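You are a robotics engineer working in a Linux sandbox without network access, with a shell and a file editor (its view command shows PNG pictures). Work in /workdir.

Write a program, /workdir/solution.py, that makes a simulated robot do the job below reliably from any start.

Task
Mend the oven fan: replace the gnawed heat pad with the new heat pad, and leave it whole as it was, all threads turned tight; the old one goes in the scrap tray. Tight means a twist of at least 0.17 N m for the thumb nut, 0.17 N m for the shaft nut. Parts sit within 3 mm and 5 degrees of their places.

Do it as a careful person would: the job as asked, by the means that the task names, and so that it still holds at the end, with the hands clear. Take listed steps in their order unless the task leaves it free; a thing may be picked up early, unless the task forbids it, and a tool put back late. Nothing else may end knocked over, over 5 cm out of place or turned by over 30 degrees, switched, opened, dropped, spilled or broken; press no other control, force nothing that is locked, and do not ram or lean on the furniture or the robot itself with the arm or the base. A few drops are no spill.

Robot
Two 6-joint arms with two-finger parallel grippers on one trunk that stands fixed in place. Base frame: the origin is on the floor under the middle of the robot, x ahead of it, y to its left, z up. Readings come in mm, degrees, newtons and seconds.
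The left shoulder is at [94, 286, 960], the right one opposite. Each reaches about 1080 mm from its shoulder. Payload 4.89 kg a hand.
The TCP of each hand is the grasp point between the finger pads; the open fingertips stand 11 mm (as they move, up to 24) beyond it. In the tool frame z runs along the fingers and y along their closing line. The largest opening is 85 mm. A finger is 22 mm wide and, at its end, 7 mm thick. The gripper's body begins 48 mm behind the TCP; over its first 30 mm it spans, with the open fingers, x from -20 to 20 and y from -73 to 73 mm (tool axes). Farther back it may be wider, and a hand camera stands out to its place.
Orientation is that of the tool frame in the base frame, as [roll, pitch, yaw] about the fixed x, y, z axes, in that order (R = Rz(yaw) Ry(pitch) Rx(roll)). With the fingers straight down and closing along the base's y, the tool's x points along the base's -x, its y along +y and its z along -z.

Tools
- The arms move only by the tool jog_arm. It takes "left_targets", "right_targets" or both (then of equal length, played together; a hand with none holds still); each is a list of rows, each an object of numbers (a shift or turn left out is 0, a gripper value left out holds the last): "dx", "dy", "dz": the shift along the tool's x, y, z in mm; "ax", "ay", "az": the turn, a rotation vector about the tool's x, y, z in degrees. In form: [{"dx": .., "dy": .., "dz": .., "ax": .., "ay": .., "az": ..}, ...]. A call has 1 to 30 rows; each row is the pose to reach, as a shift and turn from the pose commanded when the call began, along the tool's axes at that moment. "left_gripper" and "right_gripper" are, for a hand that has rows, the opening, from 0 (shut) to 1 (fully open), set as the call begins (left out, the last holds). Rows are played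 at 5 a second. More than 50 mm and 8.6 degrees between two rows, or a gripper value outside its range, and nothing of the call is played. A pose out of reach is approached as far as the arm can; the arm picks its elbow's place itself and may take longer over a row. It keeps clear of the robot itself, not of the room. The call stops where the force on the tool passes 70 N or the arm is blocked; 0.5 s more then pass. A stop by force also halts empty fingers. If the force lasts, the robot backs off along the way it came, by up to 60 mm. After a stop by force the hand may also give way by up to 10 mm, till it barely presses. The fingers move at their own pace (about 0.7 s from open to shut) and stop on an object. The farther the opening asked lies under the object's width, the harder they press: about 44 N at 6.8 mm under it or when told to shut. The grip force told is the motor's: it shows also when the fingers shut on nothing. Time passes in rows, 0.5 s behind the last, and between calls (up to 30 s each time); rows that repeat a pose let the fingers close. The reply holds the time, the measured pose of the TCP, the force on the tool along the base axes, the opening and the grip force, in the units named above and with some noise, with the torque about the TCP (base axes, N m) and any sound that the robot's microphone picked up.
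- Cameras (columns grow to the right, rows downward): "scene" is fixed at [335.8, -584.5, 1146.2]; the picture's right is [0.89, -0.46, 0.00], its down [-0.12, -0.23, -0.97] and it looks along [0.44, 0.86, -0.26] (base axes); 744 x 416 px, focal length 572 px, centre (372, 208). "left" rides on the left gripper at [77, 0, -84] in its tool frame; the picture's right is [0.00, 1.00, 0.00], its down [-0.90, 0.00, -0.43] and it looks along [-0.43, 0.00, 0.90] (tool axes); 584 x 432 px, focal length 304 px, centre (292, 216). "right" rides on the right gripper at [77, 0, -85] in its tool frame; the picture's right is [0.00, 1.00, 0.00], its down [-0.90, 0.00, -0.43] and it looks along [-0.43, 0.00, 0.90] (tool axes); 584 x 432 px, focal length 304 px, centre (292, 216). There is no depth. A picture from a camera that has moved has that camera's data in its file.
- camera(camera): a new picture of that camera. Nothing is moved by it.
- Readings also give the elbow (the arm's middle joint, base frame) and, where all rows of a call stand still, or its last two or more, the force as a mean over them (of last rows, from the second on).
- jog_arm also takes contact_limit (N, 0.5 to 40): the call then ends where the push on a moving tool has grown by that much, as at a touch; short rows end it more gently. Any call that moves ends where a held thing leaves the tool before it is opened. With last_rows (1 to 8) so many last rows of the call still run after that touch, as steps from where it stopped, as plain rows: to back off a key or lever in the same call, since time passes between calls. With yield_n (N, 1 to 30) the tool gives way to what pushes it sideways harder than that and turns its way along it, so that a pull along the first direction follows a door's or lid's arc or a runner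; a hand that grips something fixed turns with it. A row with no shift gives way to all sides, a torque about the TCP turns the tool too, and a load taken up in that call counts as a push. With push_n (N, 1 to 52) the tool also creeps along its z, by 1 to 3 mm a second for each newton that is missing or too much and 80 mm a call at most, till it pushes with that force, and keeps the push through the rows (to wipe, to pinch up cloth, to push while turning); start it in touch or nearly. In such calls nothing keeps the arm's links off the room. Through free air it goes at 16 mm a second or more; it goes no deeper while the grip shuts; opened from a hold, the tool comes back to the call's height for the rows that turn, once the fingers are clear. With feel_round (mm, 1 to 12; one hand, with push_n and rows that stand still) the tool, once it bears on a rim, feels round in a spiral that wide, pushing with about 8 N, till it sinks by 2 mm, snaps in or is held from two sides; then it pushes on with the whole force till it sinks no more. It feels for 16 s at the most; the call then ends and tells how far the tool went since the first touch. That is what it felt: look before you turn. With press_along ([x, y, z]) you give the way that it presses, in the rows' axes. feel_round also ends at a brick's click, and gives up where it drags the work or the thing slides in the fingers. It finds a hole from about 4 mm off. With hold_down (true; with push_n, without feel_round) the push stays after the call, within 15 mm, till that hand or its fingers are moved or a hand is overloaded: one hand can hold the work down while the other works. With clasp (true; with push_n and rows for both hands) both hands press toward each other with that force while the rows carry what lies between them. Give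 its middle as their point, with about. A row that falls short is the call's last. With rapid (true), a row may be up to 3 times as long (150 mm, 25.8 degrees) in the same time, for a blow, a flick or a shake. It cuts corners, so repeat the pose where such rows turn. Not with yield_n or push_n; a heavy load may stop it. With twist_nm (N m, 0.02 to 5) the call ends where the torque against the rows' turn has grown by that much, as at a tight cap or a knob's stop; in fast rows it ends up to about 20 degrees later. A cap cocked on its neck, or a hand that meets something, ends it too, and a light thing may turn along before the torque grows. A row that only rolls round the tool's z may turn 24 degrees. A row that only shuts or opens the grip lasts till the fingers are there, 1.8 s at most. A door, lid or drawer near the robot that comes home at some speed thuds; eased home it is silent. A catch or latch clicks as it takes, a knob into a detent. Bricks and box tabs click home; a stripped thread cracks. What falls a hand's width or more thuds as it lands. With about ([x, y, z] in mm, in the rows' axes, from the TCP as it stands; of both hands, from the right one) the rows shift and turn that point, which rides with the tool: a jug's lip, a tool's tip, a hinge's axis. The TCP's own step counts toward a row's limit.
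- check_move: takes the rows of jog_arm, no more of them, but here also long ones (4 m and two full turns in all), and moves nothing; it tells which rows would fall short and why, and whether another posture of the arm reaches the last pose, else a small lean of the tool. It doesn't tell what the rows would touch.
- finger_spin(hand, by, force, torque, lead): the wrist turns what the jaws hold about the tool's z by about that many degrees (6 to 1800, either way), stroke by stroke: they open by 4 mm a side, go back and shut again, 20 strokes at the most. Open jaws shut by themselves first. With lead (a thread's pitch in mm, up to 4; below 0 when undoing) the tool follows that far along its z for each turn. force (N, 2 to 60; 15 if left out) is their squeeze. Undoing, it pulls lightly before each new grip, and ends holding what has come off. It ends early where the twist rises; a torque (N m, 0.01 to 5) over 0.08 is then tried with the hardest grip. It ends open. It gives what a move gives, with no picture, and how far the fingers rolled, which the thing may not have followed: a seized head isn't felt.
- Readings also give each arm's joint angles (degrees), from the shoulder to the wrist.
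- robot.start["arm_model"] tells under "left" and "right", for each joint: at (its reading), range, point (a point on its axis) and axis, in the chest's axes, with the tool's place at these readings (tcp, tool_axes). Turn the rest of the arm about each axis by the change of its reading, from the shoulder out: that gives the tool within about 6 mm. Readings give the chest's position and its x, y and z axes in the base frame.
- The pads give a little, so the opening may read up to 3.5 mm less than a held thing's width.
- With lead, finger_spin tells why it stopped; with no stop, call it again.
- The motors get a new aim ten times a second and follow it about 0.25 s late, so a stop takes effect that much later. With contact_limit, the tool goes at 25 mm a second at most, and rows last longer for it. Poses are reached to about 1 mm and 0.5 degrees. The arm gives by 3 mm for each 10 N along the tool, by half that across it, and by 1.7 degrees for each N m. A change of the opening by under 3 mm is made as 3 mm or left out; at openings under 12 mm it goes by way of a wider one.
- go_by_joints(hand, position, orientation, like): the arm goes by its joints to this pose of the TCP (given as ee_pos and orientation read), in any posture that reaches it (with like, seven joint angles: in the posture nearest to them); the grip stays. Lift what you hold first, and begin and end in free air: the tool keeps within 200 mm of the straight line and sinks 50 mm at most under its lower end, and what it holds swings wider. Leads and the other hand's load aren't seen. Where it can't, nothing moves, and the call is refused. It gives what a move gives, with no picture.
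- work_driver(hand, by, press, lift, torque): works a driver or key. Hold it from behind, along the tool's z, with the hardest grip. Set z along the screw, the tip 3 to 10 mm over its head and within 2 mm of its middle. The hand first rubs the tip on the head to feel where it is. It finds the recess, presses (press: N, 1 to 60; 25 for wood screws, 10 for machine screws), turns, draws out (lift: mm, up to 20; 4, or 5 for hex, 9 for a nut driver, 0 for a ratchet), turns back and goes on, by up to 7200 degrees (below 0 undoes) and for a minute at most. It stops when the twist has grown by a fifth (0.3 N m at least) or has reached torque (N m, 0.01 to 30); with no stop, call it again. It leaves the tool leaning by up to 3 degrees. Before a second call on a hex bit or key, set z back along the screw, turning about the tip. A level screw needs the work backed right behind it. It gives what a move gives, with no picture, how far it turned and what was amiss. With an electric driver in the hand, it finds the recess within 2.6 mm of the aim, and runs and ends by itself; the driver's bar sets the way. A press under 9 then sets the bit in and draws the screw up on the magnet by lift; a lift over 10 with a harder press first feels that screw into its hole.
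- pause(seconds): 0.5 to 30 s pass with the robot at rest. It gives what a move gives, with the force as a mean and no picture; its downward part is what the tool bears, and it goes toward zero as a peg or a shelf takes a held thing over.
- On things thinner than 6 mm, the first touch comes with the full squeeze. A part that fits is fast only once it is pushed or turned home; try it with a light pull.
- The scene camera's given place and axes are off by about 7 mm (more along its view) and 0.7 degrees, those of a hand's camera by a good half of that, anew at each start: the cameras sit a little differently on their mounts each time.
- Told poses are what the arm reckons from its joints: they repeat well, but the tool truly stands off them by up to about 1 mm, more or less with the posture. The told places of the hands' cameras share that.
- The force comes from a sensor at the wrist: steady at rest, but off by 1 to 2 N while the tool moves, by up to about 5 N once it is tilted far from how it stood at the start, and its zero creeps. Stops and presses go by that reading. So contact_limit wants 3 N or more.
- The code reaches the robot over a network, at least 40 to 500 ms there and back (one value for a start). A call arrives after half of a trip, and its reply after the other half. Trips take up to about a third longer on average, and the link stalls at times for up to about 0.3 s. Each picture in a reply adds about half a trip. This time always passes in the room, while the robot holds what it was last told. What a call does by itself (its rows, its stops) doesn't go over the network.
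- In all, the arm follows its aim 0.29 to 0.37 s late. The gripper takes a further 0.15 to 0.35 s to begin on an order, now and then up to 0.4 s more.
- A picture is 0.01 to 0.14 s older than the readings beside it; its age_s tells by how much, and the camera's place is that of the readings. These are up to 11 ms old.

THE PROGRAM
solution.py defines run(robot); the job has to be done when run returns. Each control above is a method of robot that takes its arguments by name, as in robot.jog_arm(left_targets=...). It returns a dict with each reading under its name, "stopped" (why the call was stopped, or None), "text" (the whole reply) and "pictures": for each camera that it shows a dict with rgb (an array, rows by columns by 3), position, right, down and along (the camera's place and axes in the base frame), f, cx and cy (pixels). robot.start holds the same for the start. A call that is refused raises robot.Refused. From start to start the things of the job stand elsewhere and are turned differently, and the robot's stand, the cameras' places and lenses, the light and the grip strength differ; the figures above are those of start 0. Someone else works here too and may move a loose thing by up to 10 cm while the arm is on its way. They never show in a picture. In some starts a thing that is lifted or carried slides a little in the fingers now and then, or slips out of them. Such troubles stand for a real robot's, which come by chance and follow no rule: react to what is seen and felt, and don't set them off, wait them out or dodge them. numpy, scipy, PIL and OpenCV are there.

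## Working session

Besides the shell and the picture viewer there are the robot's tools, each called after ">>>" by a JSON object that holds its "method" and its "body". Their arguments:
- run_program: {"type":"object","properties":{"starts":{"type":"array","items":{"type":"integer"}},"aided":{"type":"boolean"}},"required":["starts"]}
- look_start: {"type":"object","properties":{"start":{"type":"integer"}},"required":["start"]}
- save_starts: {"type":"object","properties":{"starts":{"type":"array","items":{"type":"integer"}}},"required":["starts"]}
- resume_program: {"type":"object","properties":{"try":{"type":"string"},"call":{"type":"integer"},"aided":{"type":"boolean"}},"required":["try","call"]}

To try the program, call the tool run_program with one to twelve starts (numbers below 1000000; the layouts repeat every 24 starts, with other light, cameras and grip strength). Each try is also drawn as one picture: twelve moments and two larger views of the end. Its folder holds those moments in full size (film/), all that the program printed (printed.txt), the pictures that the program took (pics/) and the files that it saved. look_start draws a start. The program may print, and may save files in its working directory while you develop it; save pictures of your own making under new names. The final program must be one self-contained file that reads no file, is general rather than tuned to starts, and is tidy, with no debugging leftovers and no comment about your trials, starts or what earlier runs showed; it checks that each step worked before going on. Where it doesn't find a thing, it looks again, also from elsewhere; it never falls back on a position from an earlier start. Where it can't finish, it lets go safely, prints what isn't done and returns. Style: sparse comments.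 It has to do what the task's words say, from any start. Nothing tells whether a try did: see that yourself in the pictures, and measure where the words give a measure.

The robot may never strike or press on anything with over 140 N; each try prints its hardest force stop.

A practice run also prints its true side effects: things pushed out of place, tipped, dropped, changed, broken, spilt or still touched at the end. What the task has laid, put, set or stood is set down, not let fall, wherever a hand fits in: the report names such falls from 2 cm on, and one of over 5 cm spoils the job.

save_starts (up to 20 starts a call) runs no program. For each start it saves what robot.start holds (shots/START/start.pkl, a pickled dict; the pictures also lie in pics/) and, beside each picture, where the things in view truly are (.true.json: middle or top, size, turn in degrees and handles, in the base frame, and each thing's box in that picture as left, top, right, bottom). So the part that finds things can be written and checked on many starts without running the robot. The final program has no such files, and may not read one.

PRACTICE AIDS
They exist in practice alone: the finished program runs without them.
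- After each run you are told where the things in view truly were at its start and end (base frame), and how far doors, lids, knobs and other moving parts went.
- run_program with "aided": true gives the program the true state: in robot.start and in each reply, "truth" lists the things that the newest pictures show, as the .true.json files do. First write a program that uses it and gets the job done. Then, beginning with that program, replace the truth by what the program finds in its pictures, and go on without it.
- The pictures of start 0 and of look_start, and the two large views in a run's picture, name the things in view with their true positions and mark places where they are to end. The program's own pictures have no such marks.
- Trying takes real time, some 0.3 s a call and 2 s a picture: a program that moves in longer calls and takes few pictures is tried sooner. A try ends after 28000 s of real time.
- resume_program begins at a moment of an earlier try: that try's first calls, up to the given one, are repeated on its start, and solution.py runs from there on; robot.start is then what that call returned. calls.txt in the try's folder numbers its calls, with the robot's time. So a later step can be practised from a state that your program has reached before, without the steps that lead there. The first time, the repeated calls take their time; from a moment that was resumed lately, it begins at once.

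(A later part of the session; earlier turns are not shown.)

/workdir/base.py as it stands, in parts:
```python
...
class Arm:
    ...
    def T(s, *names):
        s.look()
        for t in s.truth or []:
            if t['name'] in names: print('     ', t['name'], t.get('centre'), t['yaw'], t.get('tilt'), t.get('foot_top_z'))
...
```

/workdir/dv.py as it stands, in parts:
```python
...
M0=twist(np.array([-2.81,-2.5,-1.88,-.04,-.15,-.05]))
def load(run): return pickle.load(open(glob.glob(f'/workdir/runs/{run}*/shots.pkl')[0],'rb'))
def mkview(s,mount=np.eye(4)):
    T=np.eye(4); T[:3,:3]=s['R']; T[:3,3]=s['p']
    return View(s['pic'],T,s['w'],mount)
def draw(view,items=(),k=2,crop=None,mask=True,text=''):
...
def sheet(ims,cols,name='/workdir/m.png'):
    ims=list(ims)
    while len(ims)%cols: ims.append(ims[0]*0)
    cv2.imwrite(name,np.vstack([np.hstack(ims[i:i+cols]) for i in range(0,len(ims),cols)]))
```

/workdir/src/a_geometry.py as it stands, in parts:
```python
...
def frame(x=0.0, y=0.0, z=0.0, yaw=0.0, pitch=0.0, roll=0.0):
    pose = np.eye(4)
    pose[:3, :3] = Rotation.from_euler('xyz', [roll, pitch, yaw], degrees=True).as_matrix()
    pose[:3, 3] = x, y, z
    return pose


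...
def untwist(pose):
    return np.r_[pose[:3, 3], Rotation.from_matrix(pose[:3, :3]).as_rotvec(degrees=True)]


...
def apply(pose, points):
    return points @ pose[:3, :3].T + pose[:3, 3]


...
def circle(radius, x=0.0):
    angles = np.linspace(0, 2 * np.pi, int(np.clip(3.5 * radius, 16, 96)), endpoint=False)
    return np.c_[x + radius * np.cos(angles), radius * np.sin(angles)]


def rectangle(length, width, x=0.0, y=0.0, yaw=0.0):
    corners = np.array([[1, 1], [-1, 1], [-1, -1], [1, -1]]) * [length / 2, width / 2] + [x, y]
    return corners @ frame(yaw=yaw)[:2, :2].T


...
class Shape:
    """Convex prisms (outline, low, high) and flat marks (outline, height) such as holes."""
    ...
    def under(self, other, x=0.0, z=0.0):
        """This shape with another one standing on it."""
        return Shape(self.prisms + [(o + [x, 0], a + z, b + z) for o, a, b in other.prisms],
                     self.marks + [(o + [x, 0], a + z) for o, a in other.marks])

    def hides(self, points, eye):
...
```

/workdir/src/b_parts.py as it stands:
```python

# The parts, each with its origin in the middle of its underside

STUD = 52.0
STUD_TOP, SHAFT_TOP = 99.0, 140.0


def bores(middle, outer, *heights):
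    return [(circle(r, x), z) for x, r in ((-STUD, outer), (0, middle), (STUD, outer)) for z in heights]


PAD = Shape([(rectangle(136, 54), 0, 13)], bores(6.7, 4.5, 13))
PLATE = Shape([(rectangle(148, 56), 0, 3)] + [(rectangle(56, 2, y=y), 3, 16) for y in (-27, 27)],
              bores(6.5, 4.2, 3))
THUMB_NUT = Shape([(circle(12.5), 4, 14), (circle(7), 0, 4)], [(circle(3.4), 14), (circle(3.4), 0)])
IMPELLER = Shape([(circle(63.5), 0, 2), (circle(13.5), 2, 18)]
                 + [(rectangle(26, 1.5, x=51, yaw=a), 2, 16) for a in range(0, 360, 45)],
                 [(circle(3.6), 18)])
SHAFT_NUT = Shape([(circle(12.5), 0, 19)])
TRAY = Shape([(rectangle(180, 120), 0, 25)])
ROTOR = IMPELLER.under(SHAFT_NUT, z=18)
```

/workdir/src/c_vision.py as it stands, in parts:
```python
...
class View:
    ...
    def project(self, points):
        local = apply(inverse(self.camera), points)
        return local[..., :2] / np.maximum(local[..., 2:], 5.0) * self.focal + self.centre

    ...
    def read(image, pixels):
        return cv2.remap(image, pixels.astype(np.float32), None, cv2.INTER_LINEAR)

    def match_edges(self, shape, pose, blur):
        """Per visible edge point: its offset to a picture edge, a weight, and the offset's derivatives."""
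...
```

View /workdir/m.png

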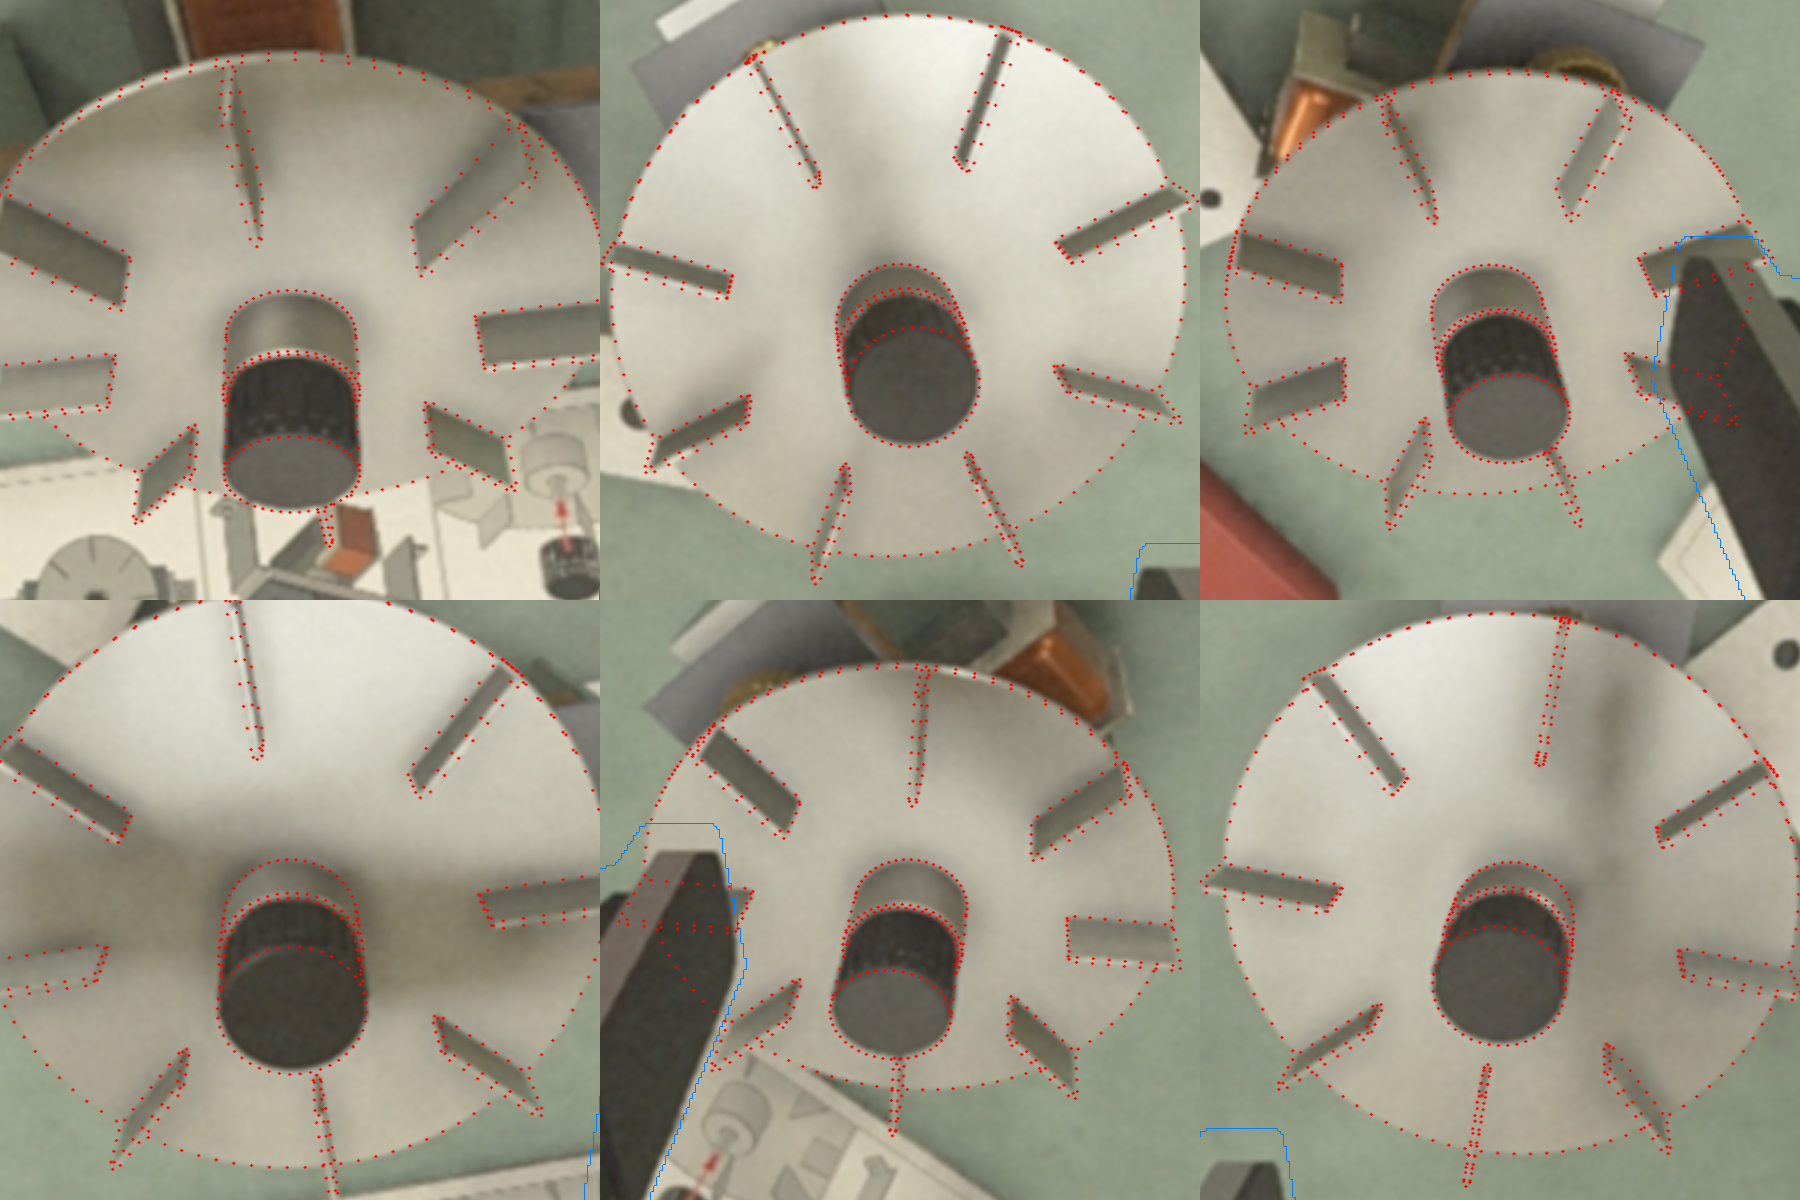

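```bash
cd /workdir; cat > t2.py <<'E'
from dv import *
def rotor(d):
    return Shape([(circle(d['R']),0,d['t']),(circle(d['hr']),d['t'],d['hh']),(circle(d['nr']),d['hh'],d['nh'])]+[(rectangle(d['b1']-d['b0'],d['bt'],x=(d['b1']+d['b0'])/2,yaw=a),d['t'],d['bh']) for a in range(0,360,45)])
D=dict(R=63.5,t=2,hr=13.5,hh=18,nr=12.5,nh=37,b0=38,b1=64,bt=1.5,bh=16)
S=[]
for r in ('015_start30','015_start32','016_start40','016_start41'):
    sh=load(r); t=[t for s in sh for t in s['truth'] if t['name']=='fan impeller'][0]
    true=frame(*t['centre'][:2],850,t['yaw']); vs=[mkview(s) for s in sh[2:10]]
    p,q,m=fit(vs,ROTOR,true,LEVEL,10,True); S.append([vs,p,true])
def score(d):
    sp=rotor(d); w=np.concatenate([v.match_edges(sp,p,0.8)[1] for vs,p,_ in S for v in vs]); return w.mean()
for it in range(4):
    for k in D:
        if k=='t': continue
        h=0.4; s=[score({**D,k:D[k]+e}) for e in(-h,0,h)]; c=s[0]-2*s[1]+s[2]
        D[k]+=float(np.clip(h*0.5*(s[0]-s[2])/min(c,-1e-5),-0.5,0.5))
    for s in S: s[1],q,m=fit(s[0],rotor(D),s[1],LEVEL,1.5,True)
    print({k:round(v,2) for k,v in D.items()},round(score(D),3),[round(s[1][2,3],2) for s in S],flush=True)
vs,p,_=S[3]
sheet([draw(v,[(rotor(D),p)] if i else [(Shape([(circle(.1),0,.1)],[(rectangle(2,2),20)]),p)],6,(900,600)) for v in (vs[1],vs[4]) for i in (0,1)],2)
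E
time python t2.py
```

```text
{'R': 63.57, 't': 2, 'hr': 13.3, 'hh': 18.5, 'nr': 12.71, 'nh': 36.5, 'b0': 38.15, 'b1': 63.5, 'bt': 1.1, 'bh': 15.84} 0.757 [np.float64(849.36), np.float64(848.23), np.float64(848.82), np.float64(849.48)]
{'R': 63.63, 't': 2, 'hr': 13.18, 'hh': 18.81, 'nr': 12.72, 'nh': 36.0, 'b0': 38.09, 'b1': 63.0, 'bt': 1.02, 'bh': 15.72} 0.777 [np.float64(849.31), np.float64(848.22), np.float64(848.8), np.float64(849.49)]
{'R': 63.62, 't': 2, 'hr': 13.19, 'hh': 18.8, 'nr': 12.74, 'nh': 35.95, 'b0': 38.06, 'b1': 63.06, 'bt': 0.99, 'bh': 15.54} 0.784 [np.float64(849.32), np.float64(848.2), np.float64(848.81), np.float64(849.45)]
{'R': 63.62, 't': 2, 'hr': 13.19, 'hh': 18.82, 'nr': 12.75, 'nh': 35.93, 'b0': 38.0, 'b1': 63.07, 'bt': 0.9, 'bh': 15.18} 0.786 [np.float64(849.23), np.float64(848.26), np.float64(848.86), np.float64(849.46)]
real	0m24.436s
user	0m24.223s
sys	0m0.460s
```

View /workdir/m.png

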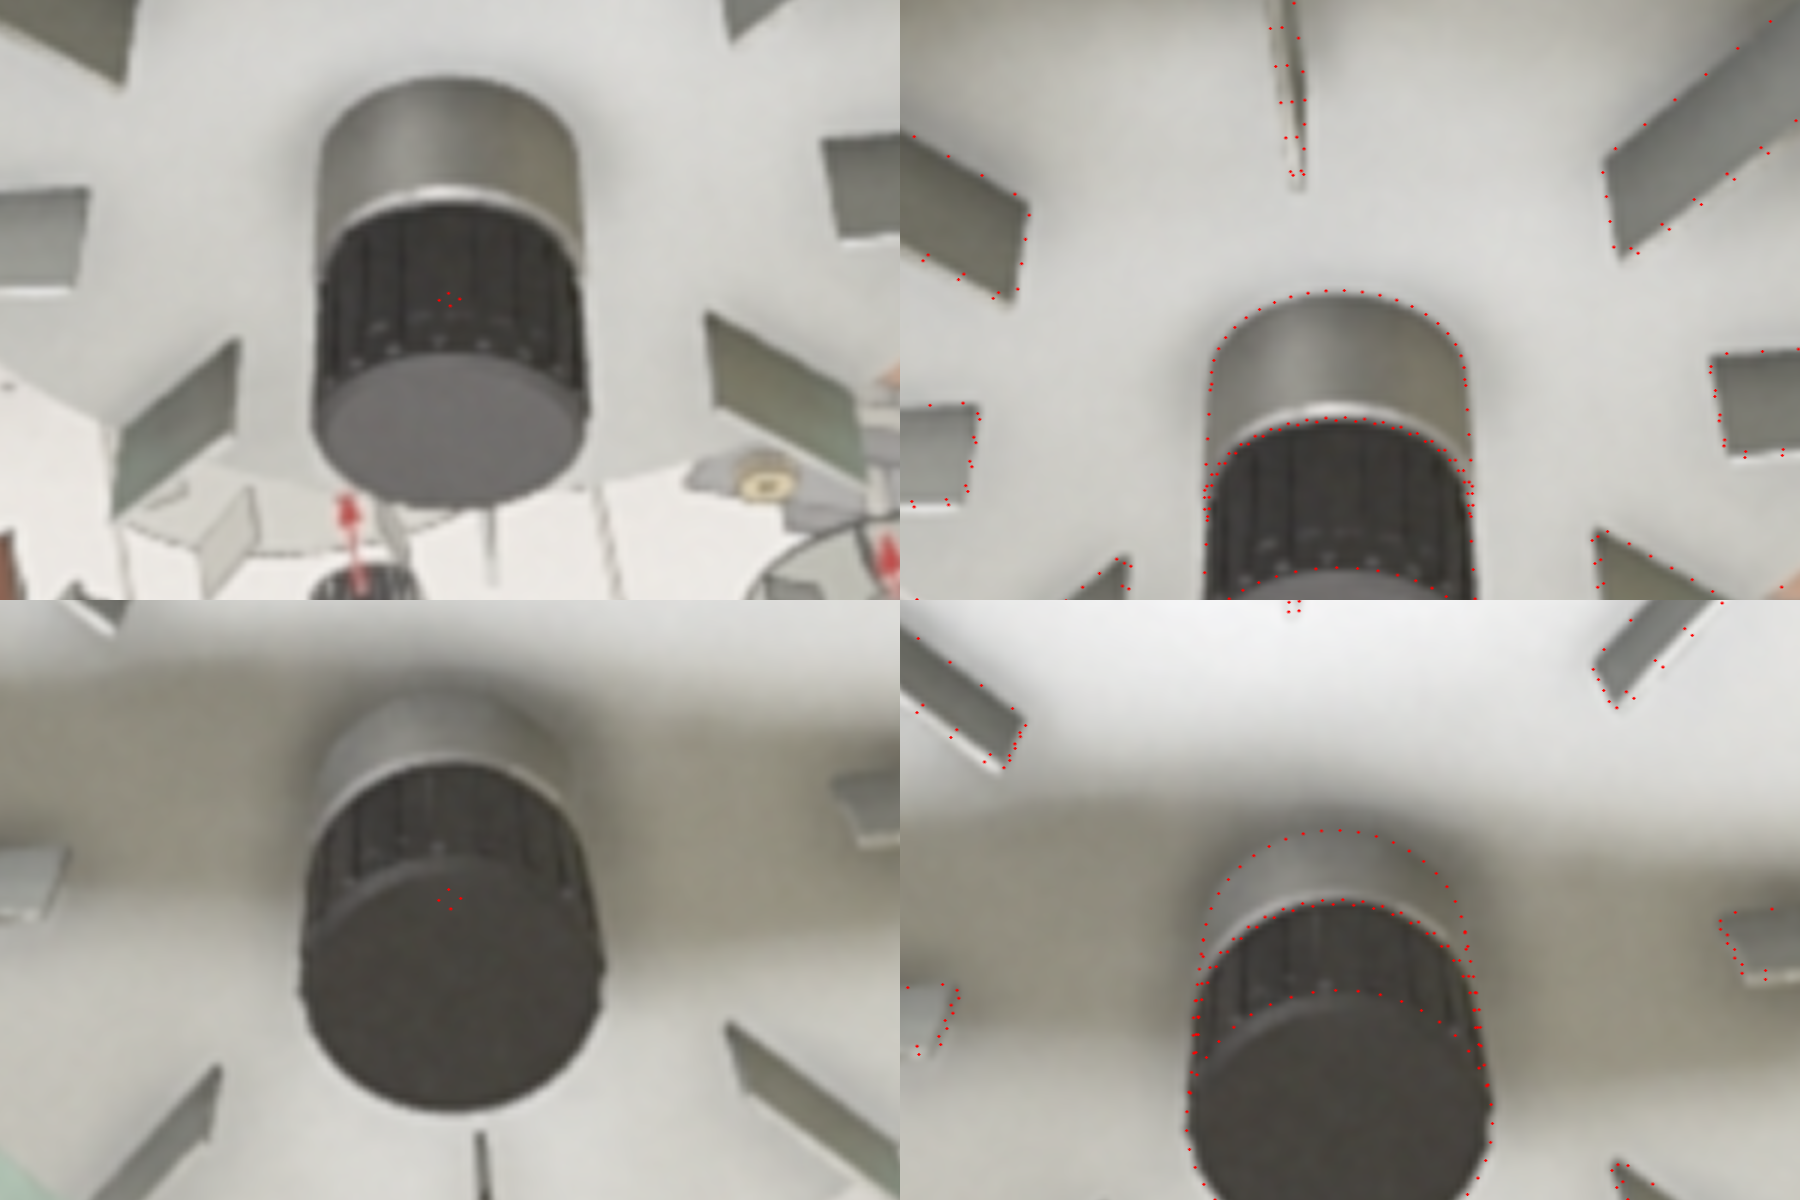

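```bash
cd /workdir; python - <<'E'
s=open('src/b_parts.py').read()
s=s.replace("""IMPELLER = Shape([(circle(63.5), 0, 2), (circle(13.5), 2, 18)]
                 + [(rectangle(26, 1.5, x=51, yaw=a), 2, 16) for a in range(0, 360, 45)],""","""IMPELLER = Shape([(circle(63.6), 0, 1.2), (circle(13.3), 1.2, 18)]
                 + [(rectangle(25, 1, x=50.6, yaw=a), 1.2, 14.6) for a in range(0, 360, 45)],""").replace("Shape([(circle(12.5), 0, 19)])","Shape([(circle(12.7), 0, 17.3)])")
open('src/b_parts.py','w').write(s)
E
cat > t3.py <<'E'
from dv import *
A,B,C,D=[load(r) for r in('007','009','012','014')]
cal=pickle.load(open('runs/006_start0/cal.pkl','rb'))
vs=[mkview(dict(pic=c[0],p=c[1],R=c[2],w=85)) for c in cal]
p,q,m=fit(vs,ROTOR,frame(818,247,850),LEVEL,10,True); print(untwist(p),q,untwist(m))
ims=[]
def go(s,shape,pose,slack=FLAT,k=2,crop=(600,450),tag=''):
    v=mkview(s,M0); p,q,_=fit([v],shape,pose,slack); print(tag,untwist(inverse(pose)@p),round(q,2)); ims.append(draw(v,[(shape,p)],k,crop,text=tag))
def held(s,z): return mkview(s).tool@frame(0,0,z,0,180)
go(C[0],PAD,frame(715,146,740,67),LEVEL,tag='pad')
go(C[3],PAD,held(C[3],23),(10,1,10,1,10,2),1.3,tag='pad held')
go(C[8],PLATE,frame(670,460,740,90),LEVEL,tag='plate')
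go(C[11],PLATE,held(C[11],25),(10,1,10,1,10,2),1.3,tag='plate held')
go(C[16],THUMB_NUT,frame(690,270,740),LEVEL,6,tag='nut')
go(C[19],THUMB_NUT,held(C[19],27),(10,1,10,0,10,0),5,tag='nut held')
go(D[6],SHAFT_NUT,frame(800,470,740),LEVEL,6,tag='?')
go(D[9],SHAFT_NUT,held(D[9],30),(10,1,10,0,10,0),5,tag='?')
go(D[14],SHAFT_NUT,frame(690,330,740),LEVEL,6,tag='cap')
go(D[17],SHAFT_NUT,held(D[17],30),(10,1,10,0,10,0),5,tag='cap held')
go(A[17],PLATE.under(THUMB_NUT,52,3).under(THUMB_NUT,-52,3),frame(818,247,823,90),LEVEL,2.4,tag='plate nuts')
go(B[32],TRAY,frame(827,-40,740,90),FLAT,2,tag='tray')
sheet(ims,3)
E
time python t3.py
```

```text
[817.9  246.37 852.88   0.     0.     0.06] 0.7353573995383575 [-2.71 -1.67 -4.26 -0.05 -0.17 -0.09]
pad [ 0.04  0.21 -0.7   0.    0.    0.48] 0.89
pad held [-1.03 -0.12 -0.7  -0.44 -0.17  0.2 ] 0.86
plate [ 0.19 -1.43 -1.16  0.    0.   -0.27] 0.53
plate held [ 0.27  0.48 -0.68 -0.24 -0.36  0.17] 0.61
nut [  2.18  -0.94  -4.95   0.     0.   -14.93] 0.69
nut held [ 3.93 -0.42 -3.36 -0.   -3.12 -0.  ] 0.77
? [ -2.33  -0.38   8.56   0.     0.   -24.68] 0.7
? [ 0.28 -0.48  0.45  0.   -4.9   0.  ] 0.53
cap [ 0.33 -0.06 -0.92  0.    0.    6.8 ] 0.73
cap held [ 1.34 -0.41 -1.63 -0.    0.09  0.  ] 0.79
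plate nuts [-0.59 -0.04 -0.97  0.    0.   -0.02] 0.69
tray [-0.5   0.25  0.    0.    0.   -0.38] 0.51
real	0m2.579s
user	0m2.225s
sys	0m0.637s
```

View /workdir/m.png

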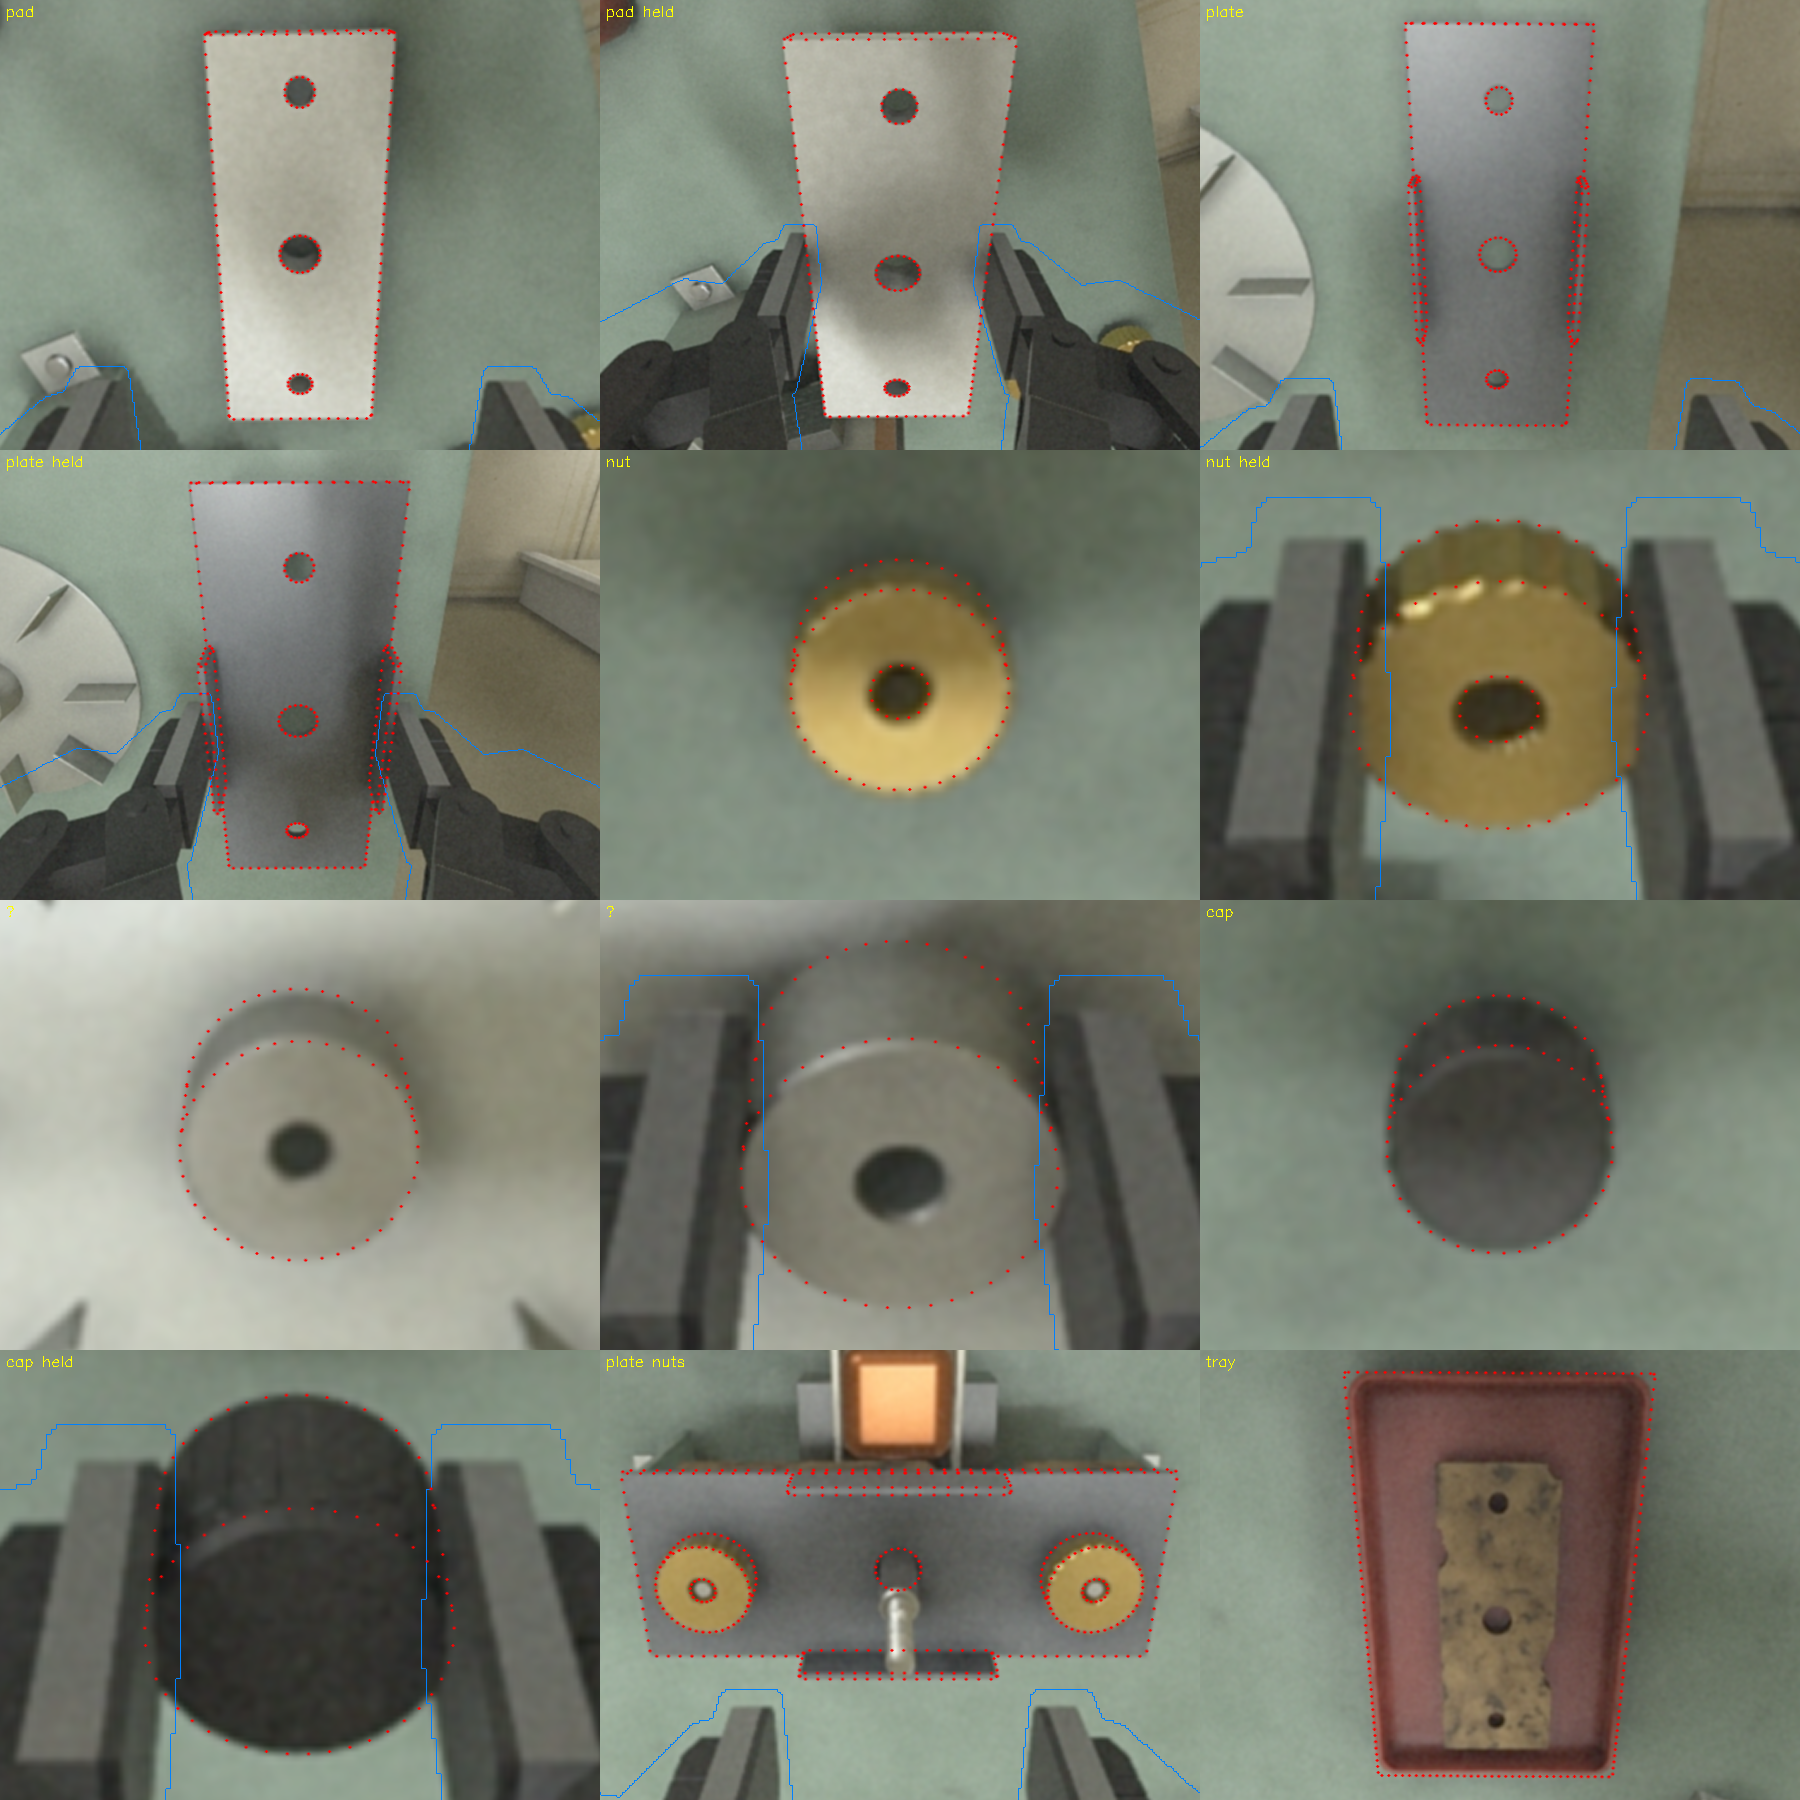

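```bash
cd /workdir; cat > t4.py <<'E'
from dv import *
A,B,C,D=[load(r) for r in('007','009','012','014')]
def tune(build,D,S,slack,n=4,h=0.35):
    S=[[[mkview(s,M0) for s in ss],p] for ss,p in S]
    def score(d):
        sp=build(d); return np.concatenate([v.match_edges(sp,p,0.8)[1] for vs,p in S for v in vs]).mean()
    for it in range(n):
        for s in S: s[1],q,m=fit(s[0],build(D),s[1],slack,4 if it==0 else 1.5)
        for k in D:
            s=[score({**D,k:D[k]+e}) for e in(-h,0,h)]; c=s[0]-2*s[1]+s[2]
            D[k]+=float(np.clip(h*0.5*(s[0]-s[2])/min(c,-1e-5),-0.4,0.4))
    print({k:round(v,2) for k,v in D.items()},round(score(D),3),[untwist(s[1])[[0,1,2,5]] for s in S],flush=True)
tune(lambda d:Shape([(circle(d['r']),d['lo'],d['hi'])],[(circle(d['h']),d['hh'])]),dict(r=12.3,lo=4,hi=13.5,h=3.6,hh=14),
  [(A[14:22],frame(818,299,826)),(A[14:22],frame(818,195,826)),([B[7],B[8],B[11],B[14],C[16],C[17]],frame(690,270,740)),([D[0],D[1]],frame(640,270,740))],FLAT)
tune(lambda d:Shape([(circle(d['r']),d['lo'],d['hi'])]),dict(r=12.7,lo=0,hi=17.3),
  [([A[2],A[3],A[4],A[20],A[21],D[14],D[15]],frame(690,330,740))],FLAT)
tune(lambda d:Shape([(rectangle(d['L'],d['W']),0,d['H'])],bores(d['m'],d['o'],d['H'])),dict(L=136,W=54,H=13,m=6.7,o=4.5),
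  [([A[1],A[2],A[3],A[4],A[14],A[16],A[20],A[21],C[0],C[1]],frame(715,146,740,67))],FLAT)
tune(lambda d:Shape([(rectangle(d['L'],d['W']),0,d['H'])]+[(rectangle(d['fl'],d['ft'],y=s*(d['W']-d['ft'])/2),d['H'],d['fh']) for s in(-1,1)],bores(d['m'],d['o'],d['H'])),dict(L=148,W=56,H=2.5,m=6.5,o=4.2,fl=56,ft=2,fh=16),
  [(B[9:14],frame(818,247,823,90)),(B[18:21]+C[8:10],frame(670,460,740,90))],FLAT)
E
time python t4.py
```

```text
{'r': 12.3, 'lo': 4.35, 'hi': 13.39, 'h': 3.62, 'hh': 13.6} 0.697 [array([818.04, 298.12, 826.  ,  34.65]), array([817.99, 194.41, 826.  , -11.71]), array([690.  , 269.45, 740.  ,  12.08]), array([639.76, 269.34, 740.  ,  61.04])]
{'r': 12.71, 'lo': 0.66, 'hi': 17.24} 0.712 [array([689.98, 329.95, 740.  , 149.55])]
{'L': 135.74, 'W': 53.87, 'H': 12.74, 'm': 6.92, 'o': 4.43} 0.834 [array([714.82, 146.01, 740.  ,  67.46])]
{'L': 147.54, 'W': 55.8, 'H': 2.79, 'm': 6.57, 'o': 4.24, 'fl': 55.57, 'ft': 1.76, 'fh': 15.79} 0.546 [array([818.05, 246.33, 823.  ,  89.95]), array([670.11, 459.53, 740.  ,  89.88])]
real	0m5.378s
user	0m5.425s
sys	0m0.152s
```

```bash
cd /workdir; python - <<'E'
s=open('src/b_parts.py').read()
i=s.index('PAD = '); j=s.index('IMPELLER = ')
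s=s[:i]+'''PAD = Shape([(rectangle(135.8, 53.9), 0, 12.8)], bores(6.9, 4.45, 12.8))
PLATE = Shape([(rectangle(147.6, 55.8), 0, 2.8)] + [(rectangle(55.6, 1.8, y=y), 2.8, 15.8) for y in (-27, 27)],
              bores(6.55, 4.25, 2.8))
THUMB_NUT = Shape([(circle(12.3), 4.3, 13.5), (circle(7), 0, 4.3)], [(circle(3.6), 13.6), (circle(3.6), 0)])
'''+s[j:]
s=s.replace("(circle(12.7), 0, 17.3)","(circle(12.7), 0.5, 17.2)")
open('src/b_parts.py','w').write(s)
E
cat > t5.py <<'E'
from dv import *
def feats(v):
    im=cv2.GaussianBlur(v.image,(0,0),1.0)+4; L=np.log(im); F=np.dstack([L[...,1]-L[...,0],L[...,1]-L[...,2],L.mean(2)])
    lit=F[(im[...,1]>45)&(v.clear>0)]
    top=np.percentile(lit[:,0],90); ref=np.median(lit[lit[:,0]>top-0.04],0)
    return F-ref,ref
def samp(v,F,pts):
    uv=v.project(pts); k=v.read(v.clear,uv[None])[0]>0.99; return v.read(F.astype('float32'),uv[None])[0][k]
rng=np.random.default_rng(0)
def box(l,w,z,n=300): return np.c_[rng.uniform(-l,l,n),rng.uniform(-w,w,n),np.full(n,z)]
def ann(a,b,z,n=300):
    r=rng.uniform(a,b,n); t=rng.uniform(0,7,n); return np.c_[r*np.cos(t),r*np.sin(t),np.full(n,z)]
def pr(n,x): x=np.vstack(x); return f"{n} "+' '.join('%5.2f %5.2f %5.2f|'%tuple(np.percentile(x[:,i],[8,50,92])) for i in range(3))
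rows={}
for d in sorted(glob.glob('runs/01[56]*/shots.pkl'))[::2]:
    sh=pickle.load(open(d,'rb')); T={t['name']:t for s in sh for t in s['truth'] if 'centre' in t}
    P=lambda n,z:frame(*T[n]['centre'][:2],z,T[n]['yaw'])
    vs=[mkview(s) for s in sh[2:]]; p,q,m=fit(vs,ROTOR,P('fan impeller',850),LEVEL,10,True)
    R={k:[] for k in('pad','tray','imp','cap','coil','table')}; refs=[]
    for i,v in enumerate(vs):
        F,ref=feats(v); refs.append(ref); eye=apply(inverse(p),v.camera[:3,3])
        def vis(x): return x[~ROTOR.under(Shape([(rectangle(200,120),0,110)]),z=-110).hides(apply(inverse(p),x),eye)]
        for k,x in(('pad',vis(apply(P('new heat pad',740),box(40,22,13)))),('tray',vis(apply(P('scrap tray',740),box(85,55,20)))),('imp',apply(p,ann(20,60,2))),('cap',apply(p,ann(0,9,37))),('table',vis(apply(p,box(60,45,-110)+[-150,-130,0])))):
            if len(x): R[k].append(samp(v,F,x))
        if i in(0,1): R['coil'].append(samp(v,F,apply(p,np.c_[rng.uniform(-10,10,99),np.full(99,-60),rng.uniform(-90,-62,99)])))
    for k in R: rows.setdefault(k,[]).append(d[14:16]+pr('',R[k])+(f' {np.median(refs,0)} {np.ptp(refs,axis=0)}' if k=='table' else ''))
for k in rows: print(k); print('\n'.join(rows[k]))
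A,B,C,D=[load(r) for r in('007','009','012','014')]
for n,ss,x in(('brass',A[14:20],ann(5,11,840)+[818,298,0]),('brass t',[B[7],B[8],C[16],C[17]],ann(5,11,754)+[690,270,0]),('plate',B[9:14],box(22,45,826)+[818,247,0]),('plate t',B[18:21]+C[8:10],box(22,65,743)+[670,460,0]),('old',B[21:26],box(22,45,823)+[818,247,0]),('cap t',[A[2],A[3],D[14],D[15]],ann(0,10,759)+[690,330,0]),('imp t',[A[11],A[12],A[13],A[14],A[15],D[6]],ann(20,60,742)+[800,470,0]),('shadow',[A[2],A[3],D[14],D[15],B[7],B[8]],box(12,40,740)+[655,300,0])):
    vs=[mkview(s,M0) for s in ss]; print(pr(n,[samp(v,feats(v)[0],x) for v in vs]))
E
time python t5.py
```

```text
pad
26 -0.14 -0.13 -0.12| -0.10 -0.08 -0.05|  0.44  0.56  0.63|
28 -0.12 -0.11 -0.10| -0.13 -0.11 -0.10|  0.42  0.48  0.52|
30 -0.12 -0.11 -0.11| -0.12 -0.11 -0.10|  0.47  0.55  0.60|
32 -0.13 -0.12 -0.11| -0.11 -0.11 -0.10|  0.37  0.54  0.58|
35 -0.14 -0.13 -0.12| -0.09 -0.08 -0.05|  0.29  0.47  0.53|
37 -0.15 -0.14 -0.14| -0.09 -0.07 -0.04|  0.36  0.50  0.61|
39 -0.15 -0.14 -0.13| -0.09 -0.07 -0.05|  0.44  0.57  0.62|
41 -0.15 -0.14 -0.13| -0.10 -0.09 -0.07|  0.23  0.44  0.50|
43 -0.13 -0.12 -0.11| -0.14 -0.12 -0.10|  0.41  0.52  0.56|
45 -0.13 -0.12 -0.12| -0.11 -0.11 -0.09|  0.46  0.56  0.59|
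47 -0.16 -0.13 -0.12| -0.10 -0.06 -0.04|  0.16  0.45  0.53|
tray
26 -0.96 -0.89 -0.82| -0.03 -0.00  0.02| -0.87 -0.44 -0.34|
28 -1.00 -0.90 -0.81| -0.03 -0.00  0.02| -0.93 -0.45 -0.35|
30 -0.99 -0.87 -0.77| -0.05 -0.01  0.02| -0.92 -0.39 -0.27|
32 -0.99 -0.91 -0.16| -0.02  0.01  0.03| -1.33 -0.47 -0.36|
35 -0.97 -0.91 -0.82| -0.02  0.01  0.03| -0.92 -0.50 -0.41|
37 -0.94 -0.86 -0.76| -0.05 -0.01  0.01| -0.85 -0.39 -0.24|
39 -0.95 -0.89 -0.81| -0.01  0.01  0.03| -0.92 -0.50 -0.40|
41 -0.97 -0.90 -0.81| -0.04 -0.00  0.02| -0.91 -0.42 -0.35|
43 -0.98 -0.90 -0.82| -0.03  0.00  0.03| -0.86 -0.39 -0.29|
45 -0.99 -0.91 -0.82| -0.04 -0.00  0.02| -0.89 -0.40 -0.29|
47 -0.96 -0.89 -0.81| -0.03  0.01  0.03| -0.87 -0.43 -0.33|
imp
26 -0.14 -0.12 -0.11| -0.10 -0.07 -0.04| -0.53  0.25  0.53|
28 -0.15 -0.12 -0.09| -0.14 -0.09 -0.04| -0.55  0.26  0.49|
30 -0.15 -0.12 -0.10| -0.12 -0.06 -0.02| -0.54  0.27  0.48|
32 -0.15 -0.12 -0.11| -0.12 -0.08 -0.04| -0.52  0.28  0.50|
35 -0.14 -0.12 -0.11| -0.11 -0.07 -0.03| -0.55  0.25  0.52|
37 -0.14 -0.12 -0.11| -0.10 -0.07 -0.03| -0.50  0.28  0.52|
39 -0.14 -0.12 -0.11| -0.09 -0.07 -0.03| -0.50  0.25  0.52|
41 -0.15 -0.13 -0.12| -0.11 -0.09 -0.04| -0.56  0.27  0.47|
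43 -0.15 -0.12 -0.10| -0.13 -0.08 -0.03| -0.50  0.29  0.50|
45 -0.15 -0.12 -0.11| -0.11 -0.08 -0.03| -0.55  0.28  0.49|
47 -0.14 -0.12 -0.10| -0.10 -0.06 -0.03| -0.52  0.26  0.49|
cap
26 -0.17 -0.15 -0.14| -0.10 -0.09 -0.05| -1.23 -0.58 -0.49|
28 -0.17 -0.15 -0.14| -0.10 -0.09 -0.04| -1.36 -0.59 -0.50|
30 -0.17 -0.15 -0.14| -0.10 -0.09 -0.03| -1.08 -0.60 -0.54|
32 -0.17 -0.15 -0.14| -0.10 -0.09 -0.02| -1.23 -0.56 -0.51|
35 -0.16 -0.15 -0.14| -0.10 -0.09 -0.03| -1.29 -0.59 -0.49|
37 -0.14 -0.13 -0.12| -0.10 -0.09 -0.04| -1.16 -0.55 -0.50|
39 -0.16 -0.14 -0.13| -0.09 -0.08 -0.03| -1.22 -0.60 -0.51|
41 -0.17 -0.15 -0.14| -0.10 -0.09 -0.02| -1.24 -0.57 -0.50|
43 -0.17 -0.15 -0.14| -0.10 -0.09 -0.04| -1.22 -0.55 -0.49|
45 -0.16 -0.15 -0.14| -0.10 -0.09 -0.01| -1.20 -0.57 -0.50|
47 -0.17 -0.15 -0.13| -0.10 -0.08 -0.04| -1.11 -0.57 -0.52|
coil
26 -0.48 -0.42 -0.11|  0.03  0.20  0.29| -1.09 -1.01 -0.88|
28 -0.47 -0.43 -0.16|  0.06  0.22  0.31| -1.32 -1.20 -0.95|
30 -0.49 -0.44 -0.06|  0.02  0.25  0.32| -0.91 -0.83 -0.78|
32 -0.48 -0.44 -0.09|  0.06  0.26  0.31| -1.19 -1.09 -0.90|
35 -0.50 -0.43 -0.13|  0.05  0.22  0.33| -1.17 -1.05 -0.86|
37 -0.47 -0.41 -0.11|  0.04  0.22  0.29| -1.06 -0.95 -0.82|
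39 -0.46 -0.40 -0.06|  0.01  0.21  0.29| -1.02 -0.95 -0.85|
41 -0.51 -0.49 -0.18|  0.09  0.28  0.35| -1.16 -1.04 -0.87|
43 -0.50 -0.45 -0.13|  0.06  0.25  0.36| -1.19 -1.09 -0.90|
45 -0.49 -0.43 -0.06|  0.03  0.23  0.33| -1.07 -0.97 -0.88|
47 -0.56 -0.52 -0.21|  0.09  0.27  0.32| -1.07 -0.93 -0.79|
table
26 -0.02 -0.00  0.01| -0.01  0.00  0.03| -0.26 -0.02  0.07| [0.08 0.14 4.73] [0.01 0.01 0.13]
28 -0.02 -0.00  0.01| -0.01  0.00  0.01| -0.18  0.00  0.08| [0.07 0.22 4.89] [0.01 0.01 0.1 ]
30 -0.02 -0.00  0.01| -0.01  0.00  0.04| -0.20 -0.01  0.08| [0.07 0.23 4.79] [0.01 0.01 0.14]
32 -0.02 -0.00  0.01| -0.01  0.01  0.03| -0.24 -0.02  0.06| [0.11 0.2  4.86] [0.01 0.01 0.16]
35 -0.02 -0.01  0.01| -0.01  0.00  0.04| -0.36 -0.02  0.08| [0.1  0.14 4.84] [0.01 0.01 0.16]
37 -0.02 -0.00  0.01| -0.01  0.01  0.03| -0.22 -0.01  0.07| [0.3  0.09 4.76] [0.01 0.01 0.18]
39 -0.02 -0.00  0.01| -0.01  0.00  0.04| -0.29 -0.02  0.06| [0.14 0.15 4.68] [0.01 0.01 0.15]
41 -0.02 -0.00  0.01| -0.01  0.00  0.01| -0.13  0.01  0.09| [0.12 0.11 4.98] [0.02 0.01 0.16]
43 -0.02  0.00  0.01| -0.01  0.01  0.02| -0.15  0.01  0.09| [0.09 0.23 4.88] [0.01 0.01 0.13]
45 -0.02 -0.00  0.01| -0.01  0.00  0.02| -0.13  0.02  0.08| [0.13 0.12 4.85] [0.01 0.01 0.14]
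47 -0.02 -0.00  0.01| -0.01  0.01  0.03| -0.22 -0.01  0.06| [0.09 0.21 4.76] [0.01 0.01 0.11]
brass -0.36 -0.35 -0.32|  0.51  0.58  0.62| -0.19 -0.09  0.21|
brass t -0.38 -0.36 -0.30|  0.50  0.63  0.69| -0.50 -0.37  0.28|
plate -0.15 -0.12 -0.10| -0.15 -0.12 -0.05| -0.84 -0.45 -0.18|
plate t -0.13 -0.11 -0.09| -0.16 -0.13 -0.06| -0.69 -0.32  0.04|
old -0.36 -0.34 -0.29|  0.10  0.22  0.27| -0.92 -0.55 -0.34|
cap t -0.17 -0.15 -0.12| -0.10 -0.05 -0.00| -1.26 -1.14 -0.67|
imp t -0.14 -0.12 -0.11| -0.10 -0.05 -0.00| -0.13  0.23  0.53|
shadow -0.02 -0.01  0.00| -0.01  0.01  0.05| -0.49 -0.20 -0.03|
real	0m13.403s
user	0m13.456s
sys	0m0.139s
```

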